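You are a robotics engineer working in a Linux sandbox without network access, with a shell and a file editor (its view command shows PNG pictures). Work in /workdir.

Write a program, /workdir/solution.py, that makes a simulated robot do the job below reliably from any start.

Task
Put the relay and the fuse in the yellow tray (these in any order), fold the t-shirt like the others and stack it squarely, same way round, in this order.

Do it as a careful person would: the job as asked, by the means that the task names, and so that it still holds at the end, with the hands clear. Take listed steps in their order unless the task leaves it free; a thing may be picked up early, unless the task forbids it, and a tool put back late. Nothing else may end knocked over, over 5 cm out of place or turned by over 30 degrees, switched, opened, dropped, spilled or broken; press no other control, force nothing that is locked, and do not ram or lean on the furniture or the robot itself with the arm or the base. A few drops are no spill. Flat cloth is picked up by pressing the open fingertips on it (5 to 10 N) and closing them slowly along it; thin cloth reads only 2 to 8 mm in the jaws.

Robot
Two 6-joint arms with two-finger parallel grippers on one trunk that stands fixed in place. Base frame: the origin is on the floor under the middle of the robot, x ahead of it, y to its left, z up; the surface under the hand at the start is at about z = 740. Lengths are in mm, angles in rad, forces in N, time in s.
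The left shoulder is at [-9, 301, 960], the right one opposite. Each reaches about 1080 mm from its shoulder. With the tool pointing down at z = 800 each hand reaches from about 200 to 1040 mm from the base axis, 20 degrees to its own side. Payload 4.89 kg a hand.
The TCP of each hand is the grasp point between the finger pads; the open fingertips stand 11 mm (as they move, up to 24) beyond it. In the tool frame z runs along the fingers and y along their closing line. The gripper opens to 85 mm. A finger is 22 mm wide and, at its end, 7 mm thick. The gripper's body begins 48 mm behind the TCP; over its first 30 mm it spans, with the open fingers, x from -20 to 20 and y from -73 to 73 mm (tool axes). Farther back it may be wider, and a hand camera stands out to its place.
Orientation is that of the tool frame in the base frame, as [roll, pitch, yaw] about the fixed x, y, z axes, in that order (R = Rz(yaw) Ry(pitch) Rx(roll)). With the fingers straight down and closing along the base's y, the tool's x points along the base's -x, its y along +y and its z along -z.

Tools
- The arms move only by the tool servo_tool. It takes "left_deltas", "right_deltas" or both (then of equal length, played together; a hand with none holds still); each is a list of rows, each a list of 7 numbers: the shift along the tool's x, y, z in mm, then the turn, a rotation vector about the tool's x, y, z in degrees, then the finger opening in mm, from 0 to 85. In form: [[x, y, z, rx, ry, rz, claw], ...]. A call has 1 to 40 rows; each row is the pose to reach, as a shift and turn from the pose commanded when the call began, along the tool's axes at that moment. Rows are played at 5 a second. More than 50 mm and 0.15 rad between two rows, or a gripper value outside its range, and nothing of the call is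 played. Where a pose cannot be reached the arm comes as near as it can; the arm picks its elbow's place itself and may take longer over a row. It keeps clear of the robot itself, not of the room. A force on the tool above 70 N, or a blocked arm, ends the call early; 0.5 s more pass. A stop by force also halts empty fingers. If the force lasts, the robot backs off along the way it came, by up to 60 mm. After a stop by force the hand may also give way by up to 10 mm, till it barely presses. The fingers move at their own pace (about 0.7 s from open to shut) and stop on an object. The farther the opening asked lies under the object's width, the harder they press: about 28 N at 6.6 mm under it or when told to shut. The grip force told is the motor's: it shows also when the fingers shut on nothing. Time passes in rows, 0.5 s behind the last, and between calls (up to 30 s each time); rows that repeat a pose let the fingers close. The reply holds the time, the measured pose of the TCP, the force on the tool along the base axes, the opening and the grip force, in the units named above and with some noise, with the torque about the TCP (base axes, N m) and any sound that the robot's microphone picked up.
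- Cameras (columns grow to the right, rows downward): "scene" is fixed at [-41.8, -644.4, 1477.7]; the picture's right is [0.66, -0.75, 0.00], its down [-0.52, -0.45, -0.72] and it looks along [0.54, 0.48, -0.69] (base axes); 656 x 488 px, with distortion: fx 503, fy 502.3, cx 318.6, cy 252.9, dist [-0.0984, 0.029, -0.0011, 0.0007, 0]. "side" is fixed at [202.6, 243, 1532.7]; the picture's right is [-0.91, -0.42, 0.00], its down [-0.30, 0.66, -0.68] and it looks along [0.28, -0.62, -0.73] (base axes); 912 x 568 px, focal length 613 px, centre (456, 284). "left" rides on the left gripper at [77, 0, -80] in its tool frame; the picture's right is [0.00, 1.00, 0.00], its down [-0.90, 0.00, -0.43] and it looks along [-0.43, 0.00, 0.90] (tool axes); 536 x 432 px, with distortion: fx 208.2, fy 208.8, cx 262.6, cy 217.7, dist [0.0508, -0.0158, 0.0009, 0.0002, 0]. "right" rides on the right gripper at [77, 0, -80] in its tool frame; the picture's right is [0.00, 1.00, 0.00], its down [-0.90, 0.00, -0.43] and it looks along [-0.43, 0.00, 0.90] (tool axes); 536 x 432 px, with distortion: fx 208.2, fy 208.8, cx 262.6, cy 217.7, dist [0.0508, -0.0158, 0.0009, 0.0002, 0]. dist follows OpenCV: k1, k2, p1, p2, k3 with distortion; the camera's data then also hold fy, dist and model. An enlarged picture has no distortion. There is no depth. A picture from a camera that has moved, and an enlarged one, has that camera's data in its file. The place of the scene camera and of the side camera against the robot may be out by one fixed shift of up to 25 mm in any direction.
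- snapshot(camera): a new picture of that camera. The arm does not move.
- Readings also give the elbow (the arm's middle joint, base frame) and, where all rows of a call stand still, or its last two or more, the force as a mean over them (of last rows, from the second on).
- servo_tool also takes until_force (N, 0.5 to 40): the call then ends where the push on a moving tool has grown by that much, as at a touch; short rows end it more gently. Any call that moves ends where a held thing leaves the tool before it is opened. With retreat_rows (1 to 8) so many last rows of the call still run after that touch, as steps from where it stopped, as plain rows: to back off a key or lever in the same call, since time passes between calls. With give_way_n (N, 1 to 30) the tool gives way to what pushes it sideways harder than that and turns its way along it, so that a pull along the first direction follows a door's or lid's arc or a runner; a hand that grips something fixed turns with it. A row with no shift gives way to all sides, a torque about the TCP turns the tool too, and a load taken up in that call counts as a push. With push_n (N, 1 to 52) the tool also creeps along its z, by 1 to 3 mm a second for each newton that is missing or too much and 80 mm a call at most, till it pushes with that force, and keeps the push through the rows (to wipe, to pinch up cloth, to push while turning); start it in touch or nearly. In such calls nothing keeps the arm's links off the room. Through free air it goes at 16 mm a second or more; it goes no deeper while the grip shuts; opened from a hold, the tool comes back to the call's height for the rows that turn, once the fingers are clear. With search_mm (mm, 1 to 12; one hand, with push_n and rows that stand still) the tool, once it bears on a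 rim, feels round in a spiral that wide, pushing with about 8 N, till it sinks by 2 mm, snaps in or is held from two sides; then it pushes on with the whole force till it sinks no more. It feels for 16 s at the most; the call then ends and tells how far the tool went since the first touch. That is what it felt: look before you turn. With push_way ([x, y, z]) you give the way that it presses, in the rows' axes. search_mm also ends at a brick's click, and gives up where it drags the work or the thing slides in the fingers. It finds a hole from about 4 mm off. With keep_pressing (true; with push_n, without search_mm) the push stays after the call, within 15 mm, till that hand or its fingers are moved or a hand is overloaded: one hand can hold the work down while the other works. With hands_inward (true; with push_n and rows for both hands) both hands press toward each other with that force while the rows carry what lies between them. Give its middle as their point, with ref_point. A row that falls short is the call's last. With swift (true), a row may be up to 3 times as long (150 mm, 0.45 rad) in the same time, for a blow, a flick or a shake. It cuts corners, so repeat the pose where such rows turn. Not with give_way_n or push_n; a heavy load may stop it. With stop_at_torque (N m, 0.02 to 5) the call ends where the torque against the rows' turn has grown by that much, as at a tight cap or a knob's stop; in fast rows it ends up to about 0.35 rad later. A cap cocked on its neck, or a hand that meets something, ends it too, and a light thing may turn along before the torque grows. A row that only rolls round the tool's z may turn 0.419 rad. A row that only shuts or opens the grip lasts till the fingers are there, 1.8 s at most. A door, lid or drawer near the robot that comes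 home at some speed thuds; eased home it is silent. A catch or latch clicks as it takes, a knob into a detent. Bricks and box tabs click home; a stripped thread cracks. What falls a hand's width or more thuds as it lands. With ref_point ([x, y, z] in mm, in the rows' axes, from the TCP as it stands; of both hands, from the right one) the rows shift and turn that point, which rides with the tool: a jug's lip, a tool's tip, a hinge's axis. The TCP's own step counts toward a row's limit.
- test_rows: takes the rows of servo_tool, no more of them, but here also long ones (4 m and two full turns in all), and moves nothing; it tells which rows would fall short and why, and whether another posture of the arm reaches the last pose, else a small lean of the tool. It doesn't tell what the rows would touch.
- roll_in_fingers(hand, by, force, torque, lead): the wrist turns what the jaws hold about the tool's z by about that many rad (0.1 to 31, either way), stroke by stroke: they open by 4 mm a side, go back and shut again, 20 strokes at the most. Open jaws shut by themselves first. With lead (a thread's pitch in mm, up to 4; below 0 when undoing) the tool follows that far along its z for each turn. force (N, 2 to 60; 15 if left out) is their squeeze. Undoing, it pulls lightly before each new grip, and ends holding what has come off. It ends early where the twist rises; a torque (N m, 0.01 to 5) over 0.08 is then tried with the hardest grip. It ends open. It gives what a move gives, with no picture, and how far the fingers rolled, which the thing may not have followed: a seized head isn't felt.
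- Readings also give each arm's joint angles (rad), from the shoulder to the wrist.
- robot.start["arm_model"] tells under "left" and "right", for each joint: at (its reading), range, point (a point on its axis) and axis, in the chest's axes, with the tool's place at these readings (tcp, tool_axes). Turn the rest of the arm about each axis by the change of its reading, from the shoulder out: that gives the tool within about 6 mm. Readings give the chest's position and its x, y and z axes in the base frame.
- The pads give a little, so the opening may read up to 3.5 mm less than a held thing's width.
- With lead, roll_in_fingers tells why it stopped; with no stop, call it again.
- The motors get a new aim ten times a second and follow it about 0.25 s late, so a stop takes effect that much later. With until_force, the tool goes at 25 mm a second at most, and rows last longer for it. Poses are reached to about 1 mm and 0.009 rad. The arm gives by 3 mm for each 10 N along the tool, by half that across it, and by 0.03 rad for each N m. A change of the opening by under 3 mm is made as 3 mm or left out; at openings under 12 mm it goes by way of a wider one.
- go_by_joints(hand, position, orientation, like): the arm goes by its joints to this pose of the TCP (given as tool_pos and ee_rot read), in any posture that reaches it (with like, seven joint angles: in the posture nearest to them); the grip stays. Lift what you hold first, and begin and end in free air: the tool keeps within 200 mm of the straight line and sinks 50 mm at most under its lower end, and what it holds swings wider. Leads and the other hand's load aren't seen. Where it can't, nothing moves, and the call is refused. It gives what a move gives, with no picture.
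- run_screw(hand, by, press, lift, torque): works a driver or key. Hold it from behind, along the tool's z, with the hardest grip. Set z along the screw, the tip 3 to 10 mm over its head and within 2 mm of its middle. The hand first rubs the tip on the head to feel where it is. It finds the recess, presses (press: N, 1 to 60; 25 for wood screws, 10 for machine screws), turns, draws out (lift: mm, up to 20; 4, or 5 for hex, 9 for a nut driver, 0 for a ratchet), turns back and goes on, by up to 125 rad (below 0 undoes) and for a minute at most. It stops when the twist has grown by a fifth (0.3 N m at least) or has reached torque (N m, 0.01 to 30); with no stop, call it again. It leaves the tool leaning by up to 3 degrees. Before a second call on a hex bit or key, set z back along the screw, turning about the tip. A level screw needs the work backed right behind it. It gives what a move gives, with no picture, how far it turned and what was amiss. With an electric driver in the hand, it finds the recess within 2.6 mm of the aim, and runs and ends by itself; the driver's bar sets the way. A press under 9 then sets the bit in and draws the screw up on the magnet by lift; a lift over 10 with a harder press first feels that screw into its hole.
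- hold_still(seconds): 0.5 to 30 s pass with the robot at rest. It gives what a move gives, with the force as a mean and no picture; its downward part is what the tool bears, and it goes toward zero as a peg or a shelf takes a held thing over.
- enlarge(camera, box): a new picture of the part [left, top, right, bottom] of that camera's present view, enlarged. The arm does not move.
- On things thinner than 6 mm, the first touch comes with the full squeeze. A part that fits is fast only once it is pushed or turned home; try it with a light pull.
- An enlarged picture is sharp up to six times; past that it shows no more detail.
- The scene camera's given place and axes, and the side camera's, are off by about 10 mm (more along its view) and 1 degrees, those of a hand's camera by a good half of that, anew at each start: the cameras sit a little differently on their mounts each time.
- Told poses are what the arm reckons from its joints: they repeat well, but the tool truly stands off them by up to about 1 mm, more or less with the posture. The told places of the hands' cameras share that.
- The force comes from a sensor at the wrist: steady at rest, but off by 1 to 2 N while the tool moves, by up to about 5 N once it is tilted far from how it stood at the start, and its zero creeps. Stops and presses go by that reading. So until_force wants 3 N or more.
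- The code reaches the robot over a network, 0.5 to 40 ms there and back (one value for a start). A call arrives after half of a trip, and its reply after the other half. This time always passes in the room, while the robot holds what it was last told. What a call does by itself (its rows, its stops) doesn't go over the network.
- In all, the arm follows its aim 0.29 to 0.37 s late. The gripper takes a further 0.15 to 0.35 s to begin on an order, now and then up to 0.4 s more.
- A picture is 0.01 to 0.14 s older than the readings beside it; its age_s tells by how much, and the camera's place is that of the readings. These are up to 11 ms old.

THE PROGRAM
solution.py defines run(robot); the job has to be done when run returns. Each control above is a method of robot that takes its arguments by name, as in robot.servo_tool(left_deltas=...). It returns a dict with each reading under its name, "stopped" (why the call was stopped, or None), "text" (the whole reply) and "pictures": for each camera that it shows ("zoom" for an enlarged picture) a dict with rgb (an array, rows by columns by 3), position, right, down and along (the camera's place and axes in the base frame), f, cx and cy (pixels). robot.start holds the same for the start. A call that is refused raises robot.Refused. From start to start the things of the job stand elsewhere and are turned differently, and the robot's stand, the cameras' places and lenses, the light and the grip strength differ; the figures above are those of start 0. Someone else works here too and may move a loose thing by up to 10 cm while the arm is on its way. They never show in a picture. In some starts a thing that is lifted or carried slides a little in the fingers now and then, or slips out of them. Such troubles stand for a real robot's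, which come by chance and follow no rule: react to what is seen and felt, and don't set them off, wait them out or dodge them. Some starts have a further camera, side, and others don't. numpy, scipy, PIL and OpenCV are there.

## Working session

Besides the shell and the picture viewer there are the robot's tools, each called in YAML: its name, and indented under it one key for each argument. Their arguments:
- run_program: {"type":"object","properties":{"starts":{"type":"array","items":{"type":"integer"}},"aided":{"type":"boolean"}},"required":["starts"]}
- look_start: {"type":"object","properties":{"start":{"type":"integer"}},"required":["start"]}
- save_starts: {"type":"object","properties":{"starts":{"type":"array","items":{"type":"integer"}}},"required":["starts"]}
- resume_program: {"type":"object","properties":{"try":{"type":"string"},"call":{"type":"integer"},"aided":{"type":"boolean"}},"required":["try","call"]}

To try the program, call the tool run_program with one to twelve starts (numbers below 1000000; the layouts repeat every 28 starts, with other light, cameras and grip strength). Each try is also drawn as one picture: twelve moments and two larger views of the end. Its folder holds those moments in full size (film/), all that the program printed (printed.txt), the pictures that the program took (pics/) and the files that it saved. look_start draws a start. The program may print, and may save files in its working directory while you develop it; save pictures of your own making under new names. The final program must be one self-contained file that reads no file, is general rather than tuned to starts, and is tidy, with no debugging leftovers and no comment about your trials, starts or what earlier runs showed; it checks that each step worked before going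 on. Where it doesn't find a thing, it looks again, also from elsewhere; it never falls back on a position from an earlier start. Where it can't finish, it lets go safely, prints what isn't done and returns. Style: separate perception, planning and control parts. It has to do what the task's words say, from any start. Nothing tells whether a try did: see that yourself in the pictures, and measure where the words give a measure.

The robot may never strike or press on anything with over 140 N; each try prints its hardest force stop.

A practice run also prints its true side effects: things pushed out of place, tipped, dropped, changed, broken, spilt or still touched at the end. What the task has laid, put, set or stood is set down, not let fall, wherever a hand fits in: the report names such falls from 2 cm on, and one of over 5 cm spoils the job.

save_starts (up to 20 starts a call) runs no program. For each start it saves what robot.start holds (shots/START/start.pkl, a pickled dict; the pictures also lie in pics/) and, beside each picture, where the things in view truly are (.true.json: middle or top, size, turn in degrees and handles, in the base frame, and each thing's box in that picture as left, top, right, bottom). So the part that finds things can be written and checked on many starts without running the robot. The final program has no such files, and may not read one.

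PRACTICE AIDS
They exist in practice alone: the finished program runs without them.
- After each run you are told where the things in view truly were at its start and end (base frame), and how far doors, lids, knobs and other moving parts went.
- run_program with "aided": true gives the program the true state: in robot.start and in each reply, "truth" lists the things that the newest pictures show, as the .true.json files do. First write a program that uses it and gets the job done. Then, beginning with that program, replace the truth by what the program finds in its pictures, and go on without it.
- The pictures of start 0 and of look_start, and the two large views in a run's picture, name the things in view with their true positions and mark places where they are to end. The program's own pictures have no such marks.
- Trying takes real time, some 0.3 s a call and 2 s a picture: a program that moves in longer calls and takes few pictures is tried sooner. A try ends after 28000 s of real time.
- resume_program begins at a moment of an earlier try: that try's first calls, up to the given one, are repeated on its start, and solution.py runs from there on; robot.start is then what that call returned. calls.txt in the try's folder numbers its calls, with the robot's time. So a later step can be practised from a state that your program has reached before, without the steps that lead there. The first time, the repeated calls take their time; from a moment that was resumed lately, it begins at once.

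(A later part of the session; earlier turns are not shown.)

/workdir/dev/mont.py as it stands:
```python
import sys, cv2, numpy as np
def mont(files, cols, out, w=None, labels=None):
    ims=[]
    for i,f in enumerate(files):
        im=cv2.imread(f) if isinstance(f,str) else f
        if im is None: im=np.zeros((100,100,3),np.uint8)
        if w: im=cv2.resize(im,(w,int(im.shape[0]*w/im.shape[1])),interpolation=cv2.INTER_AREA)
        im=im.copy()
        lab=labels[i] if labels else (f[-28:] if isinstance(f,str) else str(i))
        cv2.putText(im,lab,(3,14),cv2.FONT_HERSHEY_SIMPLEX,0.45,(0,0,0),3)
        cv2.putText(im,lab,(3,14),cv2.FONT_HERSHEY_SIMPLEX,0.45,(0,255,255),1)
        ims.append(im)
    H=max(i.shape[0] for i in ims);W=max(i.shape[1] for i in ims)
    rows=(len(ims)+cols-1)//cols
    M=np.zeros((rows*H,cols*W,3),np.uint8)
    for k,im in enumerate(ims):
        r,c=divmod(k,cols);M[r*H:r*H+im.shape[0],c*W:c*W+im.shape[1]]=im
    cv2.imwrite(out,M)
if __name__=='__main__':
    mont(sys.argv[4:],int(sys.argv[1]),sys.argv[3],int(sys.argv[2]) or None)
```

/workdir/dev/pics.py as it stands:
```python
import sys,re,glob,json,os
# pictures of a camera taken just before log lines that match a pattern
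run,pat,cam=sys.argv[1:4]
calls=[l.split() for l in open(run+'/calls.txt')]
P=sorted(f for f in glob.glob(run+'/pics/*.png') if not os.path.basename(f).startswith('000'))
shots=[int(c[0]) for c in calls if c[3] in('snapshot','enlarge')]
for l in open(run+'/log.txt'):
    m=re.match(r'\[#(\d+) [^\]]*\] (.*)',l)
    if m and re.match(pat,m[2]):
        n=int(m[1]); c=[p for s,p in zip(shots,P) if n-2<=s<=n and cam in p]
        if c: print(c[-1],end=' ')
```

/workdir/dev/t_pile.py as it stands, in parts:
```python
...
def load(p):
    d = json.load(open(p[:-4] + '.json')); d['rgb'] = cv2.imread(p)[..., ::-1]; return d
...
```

View /workdir/view/a.jpg

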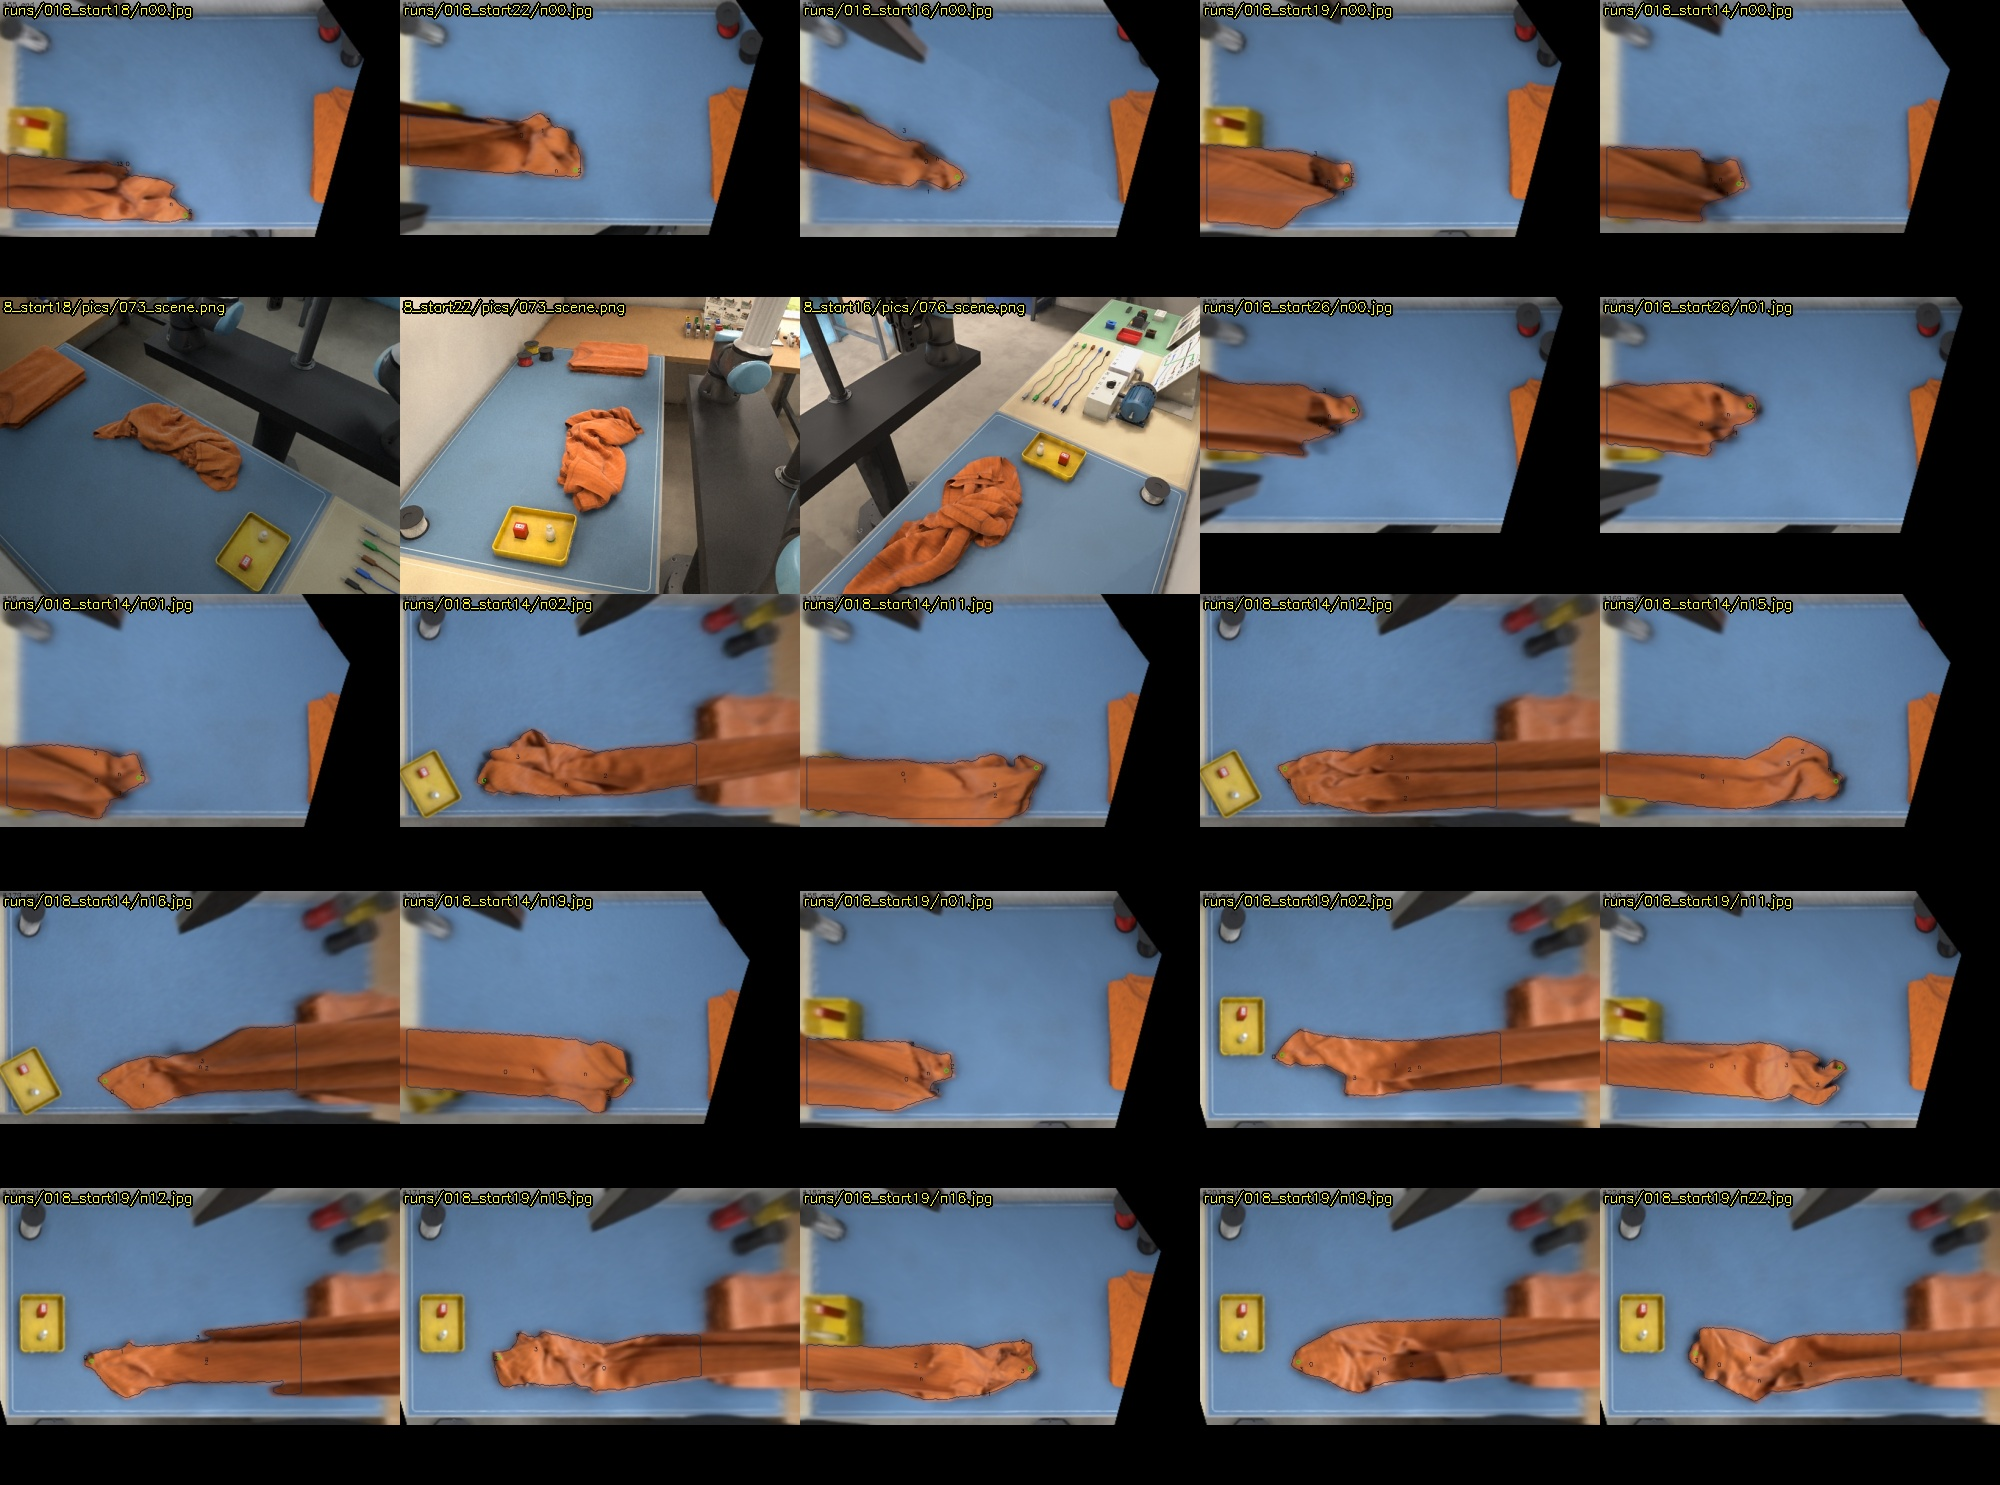

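```bash
cd /workdir && ls runs/018_start18/ runs/018_start18/film | tr '\n' ' '; ls runs/018_start18/pics | tail -24 | grep png | tr '\n' ' '; python3 - <<'EOF'
import json,glob
for f in glob.glob('/workdir/shots/18/pics/*.true.json')+glob.glob('/workdir/shots/16/pics/*.true.json'):
    for t in json.load(open(f))['things']:
        if 'shirt' in t['name']: print(t)
EOF
tail -22 runs/018_start18/log.txt | grep -A2 'stacked\|done'; python3 dev/mont.py 3 660 view/a.jpg $(ls runs/018_start18/pics/*zoom.png | tail -1) $(python3 dev/pics.py runs/018_start18 'stack laid' scene) $(python3 dev/pics.py runs/018_start18 'stacked' scene) $(python3 dev/pics.py runs/018_start18 'stacked' side) $(ls runs/018_start22/pics/*zoom.png | tail -2)
```

```text
runs/018_start18/: calls.txt film film.png log.txt n00.jpg n01.jpg n02.jpg n03.jpg n04.jpg n05.jpg n06.jpg n07.jpg n08.jpg n09.jpg n10.jpg n11.jpg n12.jpg pics printed.txt solution.py  runs/018_start18/film: 00_0s.png 01_26s.png 02_53s.png 03_78s.png 04_105s.png 05_120s.png 06_153s.png 07_183s.png 08_205s.png 09_264s.png 10_302s.png 11_357s.png 210_side.png 212_scene.png 215_right.png 216_zoom.png 217_scene.png 218_side.png 220_right.png 224_right.png 229_right.png 233_right.png 238_right.png 242_right.png {'name': 'orange t-shirt', 'centre': [687.0, -250.0, 785.0], 'corners': [[561.0, -349.0, 742.0], [780.0, -362.0, 741.0], [760.0, -178.0, 830.0], [597.0, -185.0, 741.0]], 'top_z': 873.0, 'own_corners': [[684.0, -238.0, 795.0], [610.0, -290.0, 741.0], [660.0, -244.0, 741.0], [732.0, -367.0, 741.0]], 'lies_open': 0.13, 'neck': [696.0, -287.0, 744.0], 'box': [616, 343, 818, 568]}
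{'name': 'orange t-shirt', 'centre': [687.0, -250.0, 785.0], 'corners': [[561.0, -349.0, 742.0], [780.0, -362.0, 741.0], [760.0, -178.0, 830.0], [597.0, -185.0, 741.0]], 'top_z': 873.0, 'own_corners': [[684.0, -238.0, 795.0], [610.0, -290.0, 741.0], [660.0, -244.0, 741.0], [732.0, -367.0, 741.0]], 'lies_open': 0.13, 'neck': [696.0, -287.0, 744.0], 'box': [91, 237, 230, 360]}
{'name': 'orange t-shirt', 'centre': [687.0, -250.0, 785.0], 'corners': [[561.0, -349.0, 742.0], [780.0, -362.0, 741.0], [760.0, -178.0, 830.0], [597.0, -185.0, 741.0]], 'top_z': 873.0, 'own_corners': [[684.0, -238.0, 795.0], [610.0, -290.0, 741.0], [660.0, -244.0, 741.0], [732.0, -367.0, 741.0]], 'lies_open': 0.13, 'neck': [696.0, -287.0, 744.0], 'box': [210, 174, 340, 292]}
{'name': 'orange t-shirt', 'centre': [687.0, -250.0, 785.0], 'corners': [[561.0, -349.0, 742.0], [780.0, -362.0, 741.0], [760.0, -178.0, 830.0], [597.0, -185.0, 741.0]], 'top_z': 873.0, 'own_corners': [[684.0, -238.0, 795.0], [610.0, -290.0, 741.0], [660.0, -244.0, 741.0], [732.0, -367.0, 741.0]], 'lies_open': 0.13, 'neck': [696.0, -287.0, 744.0], 'box': [-19, 132, 54, 247]}
{'name': 'orange t-shirt', 'centre': [716.0, -181.0, 785.0], 'corners': [[561.0, -220.0, 742.0], [754.0, -322.0, 741.0], [813.0, -145.0, 830.0], [662.0, -85.0, 741.0]], 'top_z': 873.0, 'own_corners': [[719.0, -169.0, 795.0], [630.0, -186.0, 741.0], [695.0, -165.0, 741.0], [709.0, -306.0, 741.0]], 'lies_open': 0.13, 'neck': [709.0, -219.0, 744.0], 'box': [264, 236, 410, 354]}
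{'name': 'folded orange t-shirt', 'centre': [644.0, -676.0, 769.0], 'size': [286.0, 372.0, 20.0], 'yaw': -83.0, 'tilt': 0, 'foot_top_z': [760.0, 779.0], 'box': [184, 100, 381, 202]}
{'name': 'orange t-shirt', 'centre': [716.0, -181.0, 785.0], 'corners': [[561.0, -220.0, 742.0], [754.0, -322.0, 741.0], [813.0, -145.0, 830.0], [662.0, -85.0, 741.0]], 'top_z': 873.0, 'own_corners': [[719.0, -169.0, 795.0], [630.0, -186.0, 741.0], [695.0, -165.0, 741.0], [709.0, -306.0, 741.0]], 'lies_open': 0.13, 'neck': [709.0, -219.0, 744.0], 'box': [214, 345, 392, 513]}
{'name': 'folded orange t-shirt', 'centre': [644.0, -676.0, 769.0], 'size': [286.0, 372.0, 20.0], 'yaw': -83.0, 'tilt': 0, 'foot_top_z': [760.0, 779.0]}
{'name': 'orange t-shirt', 'centre': [716.0, -181.0, 785.0], 'corners': [[561.0, -220.0, 742.0], [754.0, -322.0, 741.0], [813.0, -145.0, 830.0], [662.0, -85.0, 741.0]], 'top_z': 873.0, 'own_corners': [[719.0, -169.0, 795.0], [630.0, -186.0, 741.0], [695.0, -165.0, 741.0], [709.0, -306.0, 741.0]], 'lies_open': 0.13, 'neck': [709.0, -219.0, 744.0], 'box': [259, 130, 415, 281]}
{'name': 'folded orange t-shirt', 'centre': [644.0, -676.0, 769.0], 'size': [286.0, 372.0, 20.0], 'yaw': -83.0, 'tilt': 0, 'foot_top_z': [760.0, 779.0], 'box': [-19, 43, 158, 269]}
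{'name': 'orange t-shirt', 'centre': [716.0, -181.0, 785.0], 'corners': [[561.0, -220.0, 742.0], [754.0, -322.0, 741.0], [813.0, -145.0, 830.0], [662.0, -85.0, 741.0]], 'top_z': 873.0, 'own_corners': [[719.0, -169.0, 795.0], [630.0, -186.0, 741.0], [695.0, -165.0, 741.0], [709.0, -306.0, 741.0]], 'lies_open': 0.13, 'neck': [709.0, -219.0, 744.0], 'box': [-19, 110, 38, 231]}
{'name': 'folded orange t-shirt', 'centre': [644.0, -676.0, 769.0], 'size': [286.0, 372.0, 20.0], 'yaw': -83.0, 'tilt': 0, 'foot_top_z': [760.0, 779.0]}
[#191 t=307.1 real=3061] stacked [-15.8  -7.2   2.    9.6] |
      ~ 703,-577,781 634,-582,785 700,-475,789 589,-516,780 690,-620,781 top 820
      pile truth [([646.0, -462.0], -74.0), ([642.0, -470.0], -73.0)]
--
[#213 t=356.5 real=3298] done |
      pile truth [([571.0, -688.0], -2.0), ([580.0, -692.0], -3.0)]
```

View /workdir/view/a.jpg

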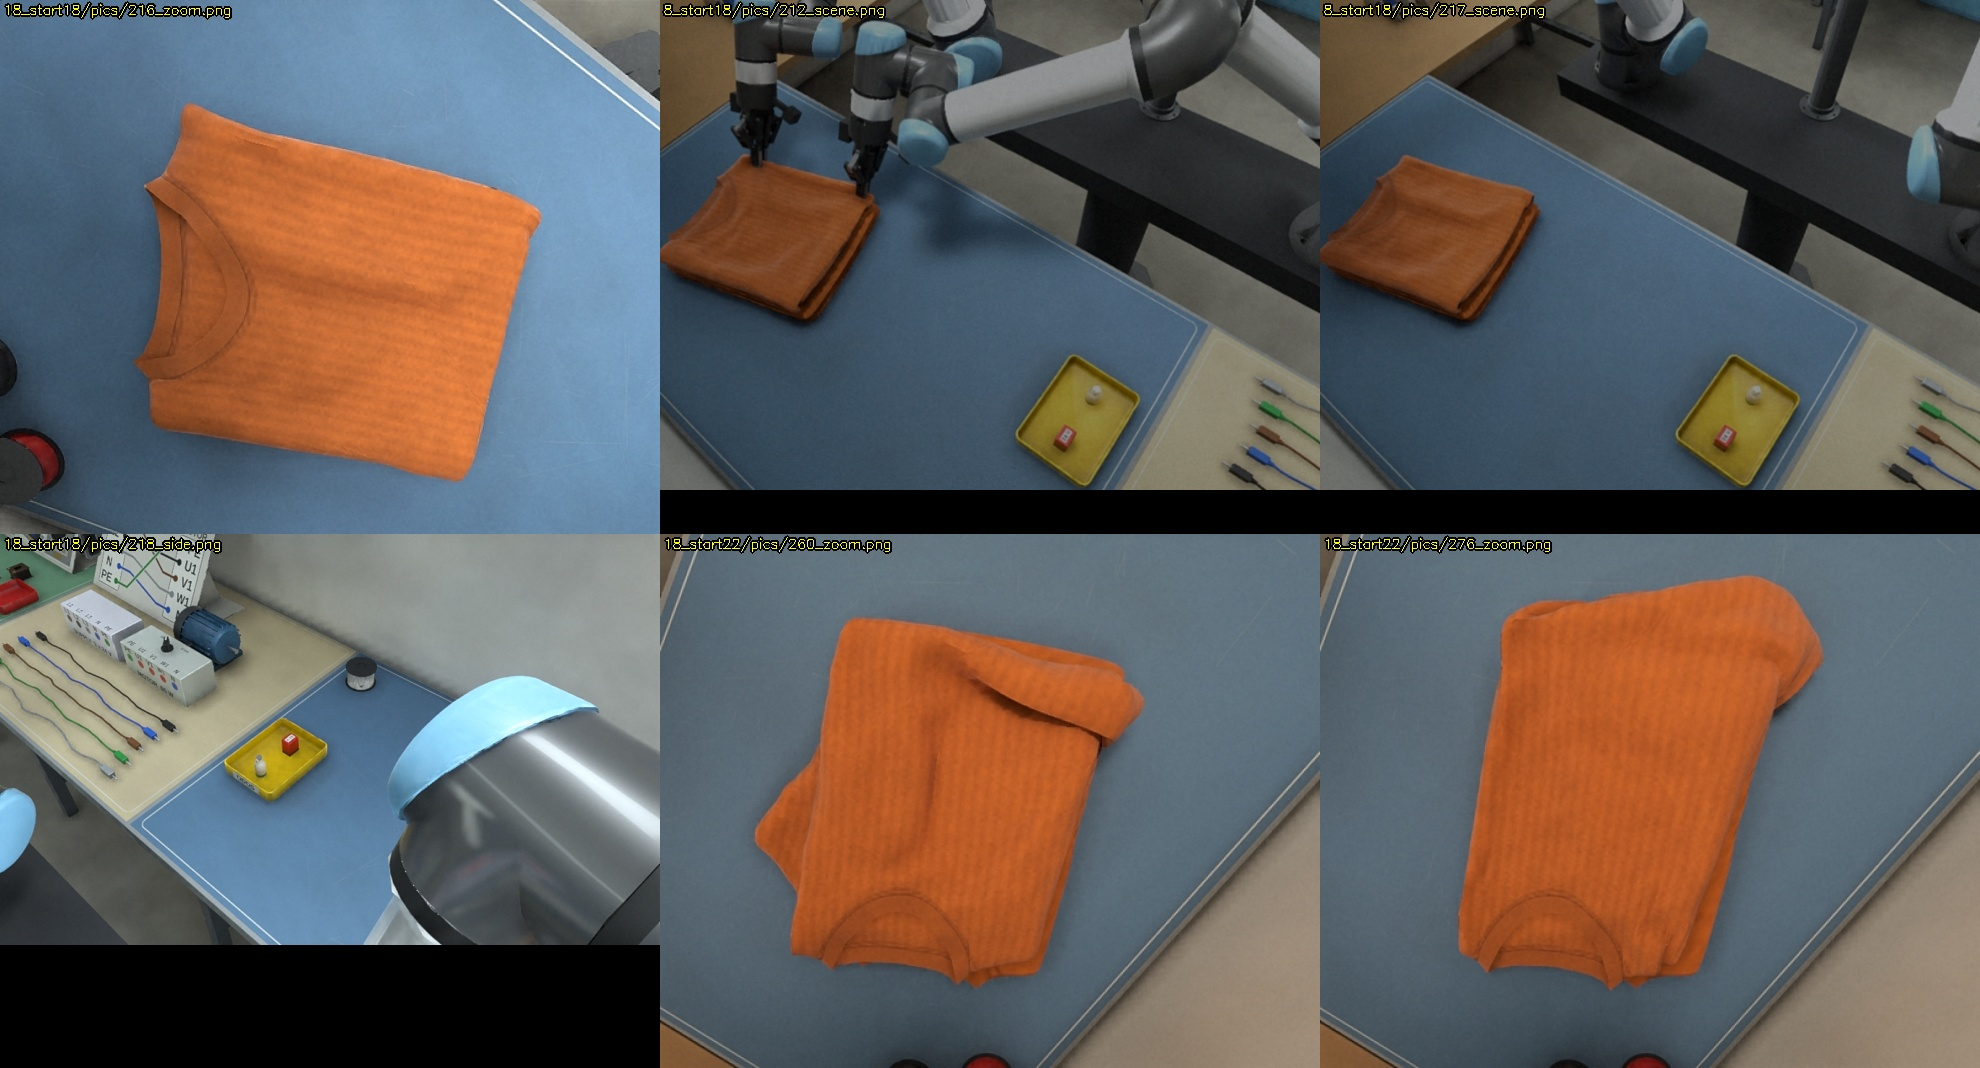

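```bash
cd /workdir && wc -l src/*.py && cat mk.sh && cat src/g_shirt.py
```

```text
    55 src/a_head.py
   123 src/b2_cloth.py
   272 src/b_see.py
   166 src/c_kin.py
   191 src/d2_plan.py
   135 src/d_plan.py
   111 src/e_ctl.py
   281 src/f_job.py
   378 src/g_shirt.py
   179 src/x5.py
   201 src/x6.py
    34 src/y1.py
     2 src/z0.py
   104 src/z1.py
    35 src/z2.py
     1 src/z_lanes.py
  2268 total
#!/bin/bash
cd /workdir/src; cat a_head.py b_see.py b2_cloth.py c_kin.py d_plan.py d2_plan.py e_ctl.py f_job.py g_shirt.py z0.py z_lanes.py z1.py > ../solution.py


class Handling:
    """The moves that cloth takes: pinching, hanging, laying, carrying and letting go."""

    def __init__(self, bench):
        self.bench, self.hands, self.arms = bench, bench.hands, bench.arms

    @property
    def lane(self):
        return Lane(self.arms, self.bench.near - 15, self.hands.wall, self.bench.tray, self.bench.pile)

    def holds(self, hand):
        return self.hands.pose[hand][GAP] < 5 and self.hands.gap(hand) > 1.0

    def to(self, hand, xy, z, yaw=None, lean=(0.0, 0.0)):
        now = self.hands.pose[hand]
        return pose(xy, z, now[YAW] if yaw is None else yaw, now[GAP], lean)

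    def press(self, spots, thickness):
        """Sets open fingertips on cloth of about that thickness, with some 7 N."""
        hands, rise = self.hands, max(0.0, thickness - 4)
        self.bench.travel({h: [shifted(p, rise + 105), shifted(p, rise + 32)] for h, p in spots.items()}, 880)
        zero = {h: hands.force(h)[2] for h in spots}
        hands.run({h: [shifted(p, rise + dz) for dz in (15, 3, 0)] for h, p in spots.items()})
        for _ in range(8):
            load = {h: hands.force(h)[2] - zero[h] for h in spots}
            steps = {h: -5.0 if f < 1.5 else 0.3 * (f - 8) for h, f in load.items()
                     if f > 18 or (f < 4.2 and hands.pose[h][2] > spots[h][2] - 3.5)}
            if not steps:
                return
            hands.run({h: [shifted(hands.pose[h], max(dz, spots[h][2] - 4 - hands.pose[h][2]))] for h, dz in steps.items()})

    def shut(self, towards, slowly=False):
        """Closes fingers along the cloth; the finger on the given side of each hand stays where it is."""
        rows = {}
        for hand, toward in towards.items():
            p = self.hands.pose[hand]
            axis = way(p[YAW] + 90)
            drift = axis * np.sign(axis @ toward + 1e-6) * p[GAP] / 2 * (not slowly)
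            rows[hand] = [shifted(p, fingertip(p[GAP] * (1 - k)) - fingertip(p[GAP]), p[GAP] * (1 - k), p[:2] + k * drift)
                          for k in np.linspace(0, 1, 5 if slowly else 7)[1:]]
            rows[hand] += [shifted(rows[hand][-1], 0.2 * k) for k in (1, 2, 3)]
        self.hands.run(rows)

    def pinch(self, spots, towards, thickness=4.0):
        """Pinches cloth up from the table; a hand that comes up empty tries once more, farther in."""
        if any(p is None for p in spots.values()):
            raise Trouble('the cloth is out of reach')
        self.press(spots, thickness)
        self.shut(towards, V.get('slow', False))
        empty = [h for h in spots if not self.holds(h)]
        if empty:
            self.hands.move({h: [shifted(self.hands.pose[h], 35), shifted(spots[h], 40)] for h in empty}, speed=200)
            self.press({h: shifted(spots[h], xy=spots[h][:2] + 10 * unit(towards[h])) for h in empty}, thickness)
            self.shut({h: towards[h] for h in empty}, slowly=True)
        if not all(self.holds(h) for h in spots):
            raise Trouble('the fingers caught no cloth')

    def pinch_one(self, xy, closing, toward, gap=45.0, thickness=4.0, goal=None, among=HANDS):
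        """Pinches a spot with the hand that is better at it and at the goal. Returns that hand."""
        def effort(hand):
            poses = [self.lane.pinch(hand, spot, closing, gap) for spot in (xy, xy if goal is None else goal)]
            if any(p is None for p in poses):
                return np.inf
            return sum(norm(p[LEAN]) + abs(norm(p[:2] - self.arms[hand].base[:2]) - 620) / 30 for p in poses)

        hand = min(among, key=effort)
        self.pinch({hand: self.lane.pinch(hand, xy, closing, gap)}, {hand: toward}, thickness)
        return hand

    def pinch_pair(self, held, inward, thickness=4.0):
        """Pinches two spots at once; the cloth between them and inward of them stays as it lies. Returns the hands' poses."""
        if held is None:
            raise Trouble('the cloth is out of reach')
        self.pinch(held, {h: 0.6 * unit(held[OTHER[h]][:2] - p[:2]) + inward for h, p in held.items()}, thickness)
        return {h: self.hands.pose[h].copy() for h in held}

    def lay(self, held, course, speed, name):
        """Takes the line between the hands up a course, lets the cloth come to rest, lays it down and lets go."""
        hands, legs = self.hands, carried(self.arms, held, course, self.hands.wall)
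        if hands.room(legs) < -12:
            raise Trouble('the arms have no room to lay the shirt down')
        hands.move({h: w[:5] for h, w in legs.items()}, speed=420)
        hands.wait(0.5)
        note(name + ' hung', 'scene', 'side')
        if not all(self.holds(h) for h in HANDS):
            raise Trouble('the shirt slipped from the fingers')
        hands.move({h: w[5:] for h, w in legs.items()}, speed=speed)
        note(name + ' laid', 'scene')
        self.let_go(HANDS, 28)

    def let_go(self, which, gap=40.0):
        """Opens the fingers and draws them back."""
        rows = {}
        for hand in which:
            p = self.hands.pose[hand]
            back = -tip_offset(p[LEAN])[:2] / TIP
            away = [shifted(p, dz, gap, p[:2] + back * min(dz, 45)) for dz in (15, 45, 85)]
            rows[hand] = [shifted(p, 0.2 * k, gap) for k in (1, 2, 3)] + list(self.arms[hand].leaned(np.array(away)))
        self.hands.run(rows)

    def lay_end(self, hand, low):
        """Hangs the shirt from a hand and draws its lowest end out on the mat, toward the other hand."""
        other, (tip, end) = OTHER[hand], self.lane.trail(hand)
        now, course = self.hands.pose, unit(end - tip)
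        watch = camera_pose(self.arms[other], vec(max(420, tip[0] - 50), tip[1] - SIDE[hand] * 350), 1230, 75.0 * SIDE[hand], 20)
        legs = {hand: [self.to(hand, now[hand][:2], max(1000, now[hand][2])), self.to(hand, tip, HANG)],
                other: [shifted(now[other], max(0, 950 - now[other][2]), 85), watch]}
        together = self.hands.room(legs) > 10
        self.hands.move(*[legs] if together else [{other: legs[other]}, {hand: legs[hand]}], speed=600)
        note('hung', 'side')
        self.hands.move(({hand: [self.to(hand, tip + 40 * course, low + 290), self.to(hand, end, low, lean=-25 * course)]}, 350))
        return course

    def take_end(self, hand, course):
        """Pinches the end that trails on the mat from the other hand."""
        hands, holder = self.hands, OTHER[hand]
        for _ in range(3):
            if not self.holds(holder):
                raise Trouble('the shirt slipped from the fingers')
            plumb = hands.pose[holder][:2]
            sheet = Sheet([hands.look(hand)], self.bench.mat, self.bench.pile)
            out = sheet.points - plumb
            spot, inward = sheet.tip(np.where(out @ course < 0, norm(out, axis=1), 0))
            note('end', 'scene', sheet=sheet, marks=[spot])
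            grasp = self.lane.pinch(hand, spot, angle_of(inward) + 90, 50)
            if norm(spot - plumb) > 170 and grasp is not None and hands.room({hand: [shifted(grasp, 100), grasp]}) > -5:
                return self.pinch({hand: grasp}, {hand: inward})
            hands.move({holder: [shifted(hands.pose[holder], -65, xy=plumb + 70 * course)]}, speed=250)
        raise Trouble('no end of the shirt lies free')

    def hand_over(self, giver):
        """Lifts the shirt with both hands; then one lets go."""
        now = self.hands.pose
        middle = (now['left'][:2] + now['right'][:2]) / 2
        self.hands.move({h: [self.to(h, middle + (0, SIDE[h] * 150), 1300)] for h in HANDS}, speed=500)
        self.hands.run({giver: [shifted(now[giver], 2.5 * k, 85) for k in range(1, 5)]})

    def drape(self, ys, start, end, length, speed=380.0):
        """Lays what hangs from both hands down toward the robot and lets go; what is too long goes into a pleat."""
        course, slack = [(start - 18, length - 12)], length - (start - end)
        if slack > 50:
            course += [(end + 45, slack + 45), (end + 45 + slack / 2, slack / 2 + 50), (end + 30, 48)]
        else:
            course += [((start + end) / 2, 0.5 * length + 12), (end + 55, 60)]
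        self.hands.move({h: [self.to(h, (x, y), TABLE + 24 + z) for x, z in course[:-1]]
                         + [self.to(h, (x, y), self.lane.floor(vec(end, y)) + 24 + z) for x, z in (course[-1], (end, 11))]
                         for h, y in ys.items()}, speed=speed)
        note('draped', 'scene')
        self.let_go(HANDS)

    def spread(self):
        """Stretches the shirt between the hands and lays it down."""
        hands, lane = self.hands, self.lane
        y = lane.middle(385, 360)
        ends = {h: y + SIDE[h] * 325 for h in HANDS}
        start = min(lane.near + 600, lane.reach({h: y + SIDE[h] * 270 for h in HANDS}, 1255, 75)[1])
        shoulders = lane.reach({h: y + SIDE[h] * 150 for h in HANDS}, 765, 26)[1]
        end = max(lane.reach(ends, 780, 28)[0], min(lane.near + 70, start - 490, shoulders - 420))
        yaws = {h: np.clip(hands.pose[h][YAW], *sorted((-95 * SIDE[h], 10 * SIDE[h]))) for h in HANDS}
        hands.move({h: [self.to(h, (start, y + SIDE[h] * 270), 1255, yaws[h])] for h in HANDS}, speed=500)
        hands.play({h: np.linspace(hands.pose[h], shifted(hands.pose[h], xy=(start, ends[h])), 14)[1:] for h in HANDS}, until_force=4)
        if not all(self.holds(h) for h in HANDS):
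            raise Trouble('the shirt slipped from the fingers')
        note('stretched', 'side')
        self.drape({h: hands.pose[h][1] for h in HANDS}, start, end, 440)

    def set_down(self):
        """Lays whatever the hands hold on the mat and opens them."""
        hands, lane = self.hands, self.lane
        holders = sorted((h for h in HANDS if self.holds(h)), key=lambda h: -hands.pose[h][2])
        keeper = holders[0] if holders and hands.pose[holders[0]][2] > TABLE + 110 else None
        free = [h for h in HANDS if h != keeper and hands.pose[h][GAP] < 30]
        if free:
            with suppress(Trouble):
                hands.grip(free, 50)
        if keeper:
            spot = vec(lane.near + 230, lane.middle(230, 250))
            with suppress(Trouble):
                self.bench.travel({keeper: [self.to(keeper, spot, max(1100, hands.pose[keeper][2]))]})
            with suppress(Trouble):
                hands.move({keeper: [self.to(keeper, spot + (0, SIDE[keeper] * 60), TABLE + 70)]}, speed=350)
            with suppress(Trouble):
                hands.grip([keeper], 50)


class Shirt(Handling):
    """Unfolds the shirt, folds it like those on the pile and stacks it."""

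    def __init__(self, bench, pile):
        super().__init__(bench)
        self.pile, self.views = pile, []

    def look(self, x=None, y=None, distance=620.0, level=TABLE + 5):
        lane = self.lane
        x, y = lane.near + 360 if x is None else x, (lane.left + lane.right) / 2 if y is None else y
        self.bench.travel({h: [lookout(self.arms[h], vec(x, y + SIDE[h] * 170), distance)] for h in HANDS}, 880)
        self.views = [self.hands.look(h) for h in HANDS]
        return Sheet(self.views, self.bench.mat, self.bench.pile, level)

    def take_anywhere(self, sheet):
        """Takes a heap by its top, or else a spread shirt by a tip. Returns the hand that holds it."""
        hands = self.hands
        if sheet.area < 95000:
            top = Sheet(self.views, self.bench.mat, self.bench.pile, TABLE + 70).points.mean(0)
            hand = 'left' if norm(top - self.arms['left'].base[:2]) < 1035 else 'right'
            for z in (TABLE + 100, TABLE + 62):
                p = pose(top, z, self.arms[hand].heading(top), 60)
                self.bench.travel({hand: [shifted(p, 110)]}, 880, [({hand: [p]}, 200)])
                hands.grip([hand], 0)
                if self.holds(hand):
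                    return hand
        return self.take_tip(sheet, norm(sheet.points - sheet.points.mean(0), axis=1))

    def take_tip(self, sheet, measure, among=HANDS):
        """Pinches the tip in reach at which a measure is greatest. Returns the hand that holds it."""
        distance = np.min([abs(norm(sheet.points - self.arms[h].base[:2], axis=1) - 640) for h in among], 0)
        usable = (distance < 380) & (self.bench.pile.outside(sheet.points) > 75) & (self.bench.tray.outside(sheet.points) > 25)
        spot, inward = sheet.tip(np.where(usable, measure, -np.inf))
        note('tip', sheet=sheet, marks=[spot])
        return self.pinch_one(spot, angle_of(inward) + 90, inward, 50, among=among)

    def shake_out(self, holder, passes):
        """Takes the lowest point of the hanging shirt so many times, then spreads it between the last two."""
        for left in range(passes, 0, -1):
            course = self.lay_end(holder, 1180 if left == 1 else 1100)
            self.take_end(OTHER[holder], course)
            if left > 1:
                self.hand_over(holder)
                holder = OTHER[holder]
        self.spread()

    def face_up(self, frame):
        hand = min(HANDS, key=lambda h: norm(self.hands.pose[h][:2] - frame.centre))
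        box = Patch(frame.point(70, 0), frame.angle, 240, 300).corners()
        view = self.hands.look_closely(hand, self.views[HANDS.index(hand)], box, TABLE + 5)
        return judge_face(view, frame)

    def lay_flat(self, sheet, frame, face_up):
        """Hangs the shirt by its far side and lays it down on its back."""
        lane, local = self.lane, frame.local(sheet.points)
        corner, _ = sheet.tip(np.where(local[:, 0] > 440, local @ (1, -0.7), -np.inf), 50)
        points = [frame.point(80, -190), corner]
        note('side %.0f' % norm(points[1] - points[0]), sheet=sheet, marks=points, frame=frame)
        if not 470 < norm(points[1] - points[0]) < 640:
            return False

        def plan(start, length):
            return lane.side_course(start, length, 1 if face_up else -1, self.bench.floor)

        _, room, held = lane.hold(points, frame.angle + 90, 44, TABLE, plan)
        if room < -12:
            return False
        held = self.pinch_pair(held, way(frame.angle + 90))
        self.lay(held, plan(*bar_of(held)), 360, 'side')
        return True

    def lies_flat(self, sheet, frame):
        """Whether the shirt lies along the lane with its body at full length and width."""
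        try:
            long, wide = lengths(sheet, frame, (150, 0, -130)), np.array([widths(sheet, frame, a) for a in (370, 560)])
        except Trouble:
            return False
        note('flat? %s %s' % (long, wide.ravel()))
        shown = np.minimum(HALF_WIDTH, frame.centre[0] - self.bench.near)
        return abs(frame.angle - 90) < 20 and abs(long - LENGTH).max() < 45 \
            and abs(wide[:, 0] - shown).max() < 40 and abs(wide[:, 1] + 220).max() < 55

    def unfold(self):
        """Spreads the shirt on its back, its collar to the right. Returns its picture and its collar's frame."""
        sheet, laid, misses = self.look(), 0, 0
        if sheet.area < 95000:
            self.shake_out(self.take_anywhere(sheet), 2)
            sheet = self.look()
        for _ in range(9):
            fit, frame = find_collar(sheet)[0]
            frame = frame._replace(angle=wrap(frame.angle))
            note('collar %.2f %s' % (fit, frame), sheet=sheet, frame=frame)
            right, face_up = way(frame.angle)[1] > 0.25, fit > 0.5 and self.face_up(frame)
            if fit > 0.5 and right and face_up and self.lies_flat(sheet, frame):
                return sheet, refit_collar(sheet, frame)[1]
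            if fit > 0.5 and right and laid < 3 and self.lay_flat(sheet, frame, face_up):
                laid += 1
            elif fit > 0.5 and not right:
                laid = 0
                self.shake_out(self.take_tip(sheet, sheet.points[:, 1], ['right']), 1)
            else:
                laid, misses = 0, misses + 1
                self.shake_out(self.take_tip(sheet, norm(sheet.points - sheet.points.mean(0), axis=1)), 2)
            sheet = self.look()
        raise Trouble('the shirt does not come open')

    def sight_tucked(self, guess):
        """The tucked shirt from above, and its collar's frame."""
        box = Patch(guess.point(180, 20), guess.angle, 460, 600)
        view, _ = self.bench.overlook(box.corners(), TABLE + 8)
        sheet = Sheet([view], self.bench.mat, self.bench.pile, TABLE + 8)
        fit, frame = max((refit_collar(sheet, f) for f in (guess, find_collar(sheet)[0][1])
                          if abs(wrap(f.angle - guess.angle)) < 25), key=lambda f: f[0])
        frame = frame._replace(length=0)
        long = lengths(sheet, frame, (138, 0, -138))
        note('tucked %.2f %s %s' % (fit, frame, long), sheet=sheet, frame=frame)
        return sheet, frame, long

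    def tuck_hem(self, sheet, frame):
        """Folds the lower part of the flat shirt under the upper one. Returns where the collar should then be."""
        lane, fold = self.lane, V.get('fold', 364)
        near, far = widths(sheet, frame, fold) + (-22, 20)
        near = min(near, frame.point(fold, 0)[0] - self.bench.near - 22)
        options = []
        for inset, short in ((0, 0), (35, 0), (35, 60), (70, 0), (70, 60)):
            points = [frame.point(fold, near), frame.point(fold, far + inset)]
            score, room, held = lane.hold(points, frame.angle, 44, TABLE, lambda start, _: lane.tuck_course(start, short))
            options.append((score - inset / 2 - short / 3, room, held, short))
            if score > 20:
                break
        _, room, held, short = max(options, key=lambda o: o[0])
        note('tuck %.0f %s %s' % (room, short, held), sheet=sheet, frame=frame, marks=[p[:2] for p in (held or {}).values()])
        if room < -12:
            raise Trouble('the arms have no room to tuck the hem under')
        held = self.pinch_pair(held, -way(frame.angle))
        start, _ = bar_of(held)
        course = lane.tuck_course(start, short)
        self.lay(held, course, 260, 'tuck')
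        a, b = frame.local(start.middle)
        return Patch(course[-1].middle + (b, -a), 90.0, 0, 0)

    def stack(self, frame, long, floor=TABLE):
        """Hangs the tucked shirt from its near side fold and lays it on the pile."""
        lane, side = self.lane, V.get('line', 140)
        points = [frame.point(V.get('shoulder', 92), side), frame.point(long[0] - 24, side)]

        def plan(start, _):
            return lane.stack_course(start, np.mean(long) / 2 - frame.local(start.middle)[0])

        _, room, held = lane.hold(points, frame.angle + 90, V.get('gap', 44), floor, plan)
        note('stack %.0f %s' % (room, held))
        if room < -12:
            raise Trouble('the arms have no room to lay the shirt on the pile')
        held = self.pinch_pair(held, -way(frame.angle + 90), 8 if floor == TABLE else 16)
        self.lay(held, plan(*bar_of(held)), V.get('speed', 240), 'stack')

    def inspect(self):
        pile = self.bench.pile
        view, hand = self.bench.overlook(pile._replace(length=450, width=370).corners(), PILE_TOP + 14, ['right'])
        close = self.hands.look_closely(hand, view, pile._replace(length=470, width=390).corners(), PILE_TOP + 14)
        sheet = Sheet([view], self.bench.mat._replace(length=1100, width=1500), None, PILE_TOP + 10)
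        note('stacked %s' % overhangs(sheet, pile), 'scene', 'side', sheet=sheet, box=pile, level=PILE_TOP + 10, pile=True)

    def attempt(self):
        bench = self.bench
        self.pile.clear_lane(self.lane.left - 770)
        sheet, frame, long = self.sight_tucked(self.tuck_hem(*self.unfold()))
        if abs(long - PACKET[0]).max() > 75:
            raise Trouble('the hem is not tucked under squarely')
        cloth = ndimage.distance_transform_edt(~sheet.mask).astype('f4') * sheet.step
        strain = self.pile.slide(self.lane.stack_strain, lambda xy: np.minimum(
            bench.floor(xy), np.where(bench.mat.outside(xy) < 20, sheet.read(cloth, xy), 99)))
        note('strain %.0f' % strain)
        _, frame, long = self.sight_tucked(frame)
        self.stack(frame, long)
        self.inspect()
        for again in V.get('again', ()):
            V.update(again)
            self.stack(Patch(bench.pile.point(np.mean(long) / 2, 0), bench.pile.angle + 180, 0, 0), long, PILE_TOP)
            self.inspect()
        self.pile.level = PILE_TOP + 10

    def fold_and_stack(self):
        for _ in range(V.get('attempts', 3)):
            try:
                return self.attempt()
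            except Trouble as trouble:
                print('Starting the shirt over: %s.' % trouble)
                note('TROUBLE %s' % trouble, 'scene', trace=True)
                self.set_down()
        raise Trouble('the shirt is not folded and stacked')
```

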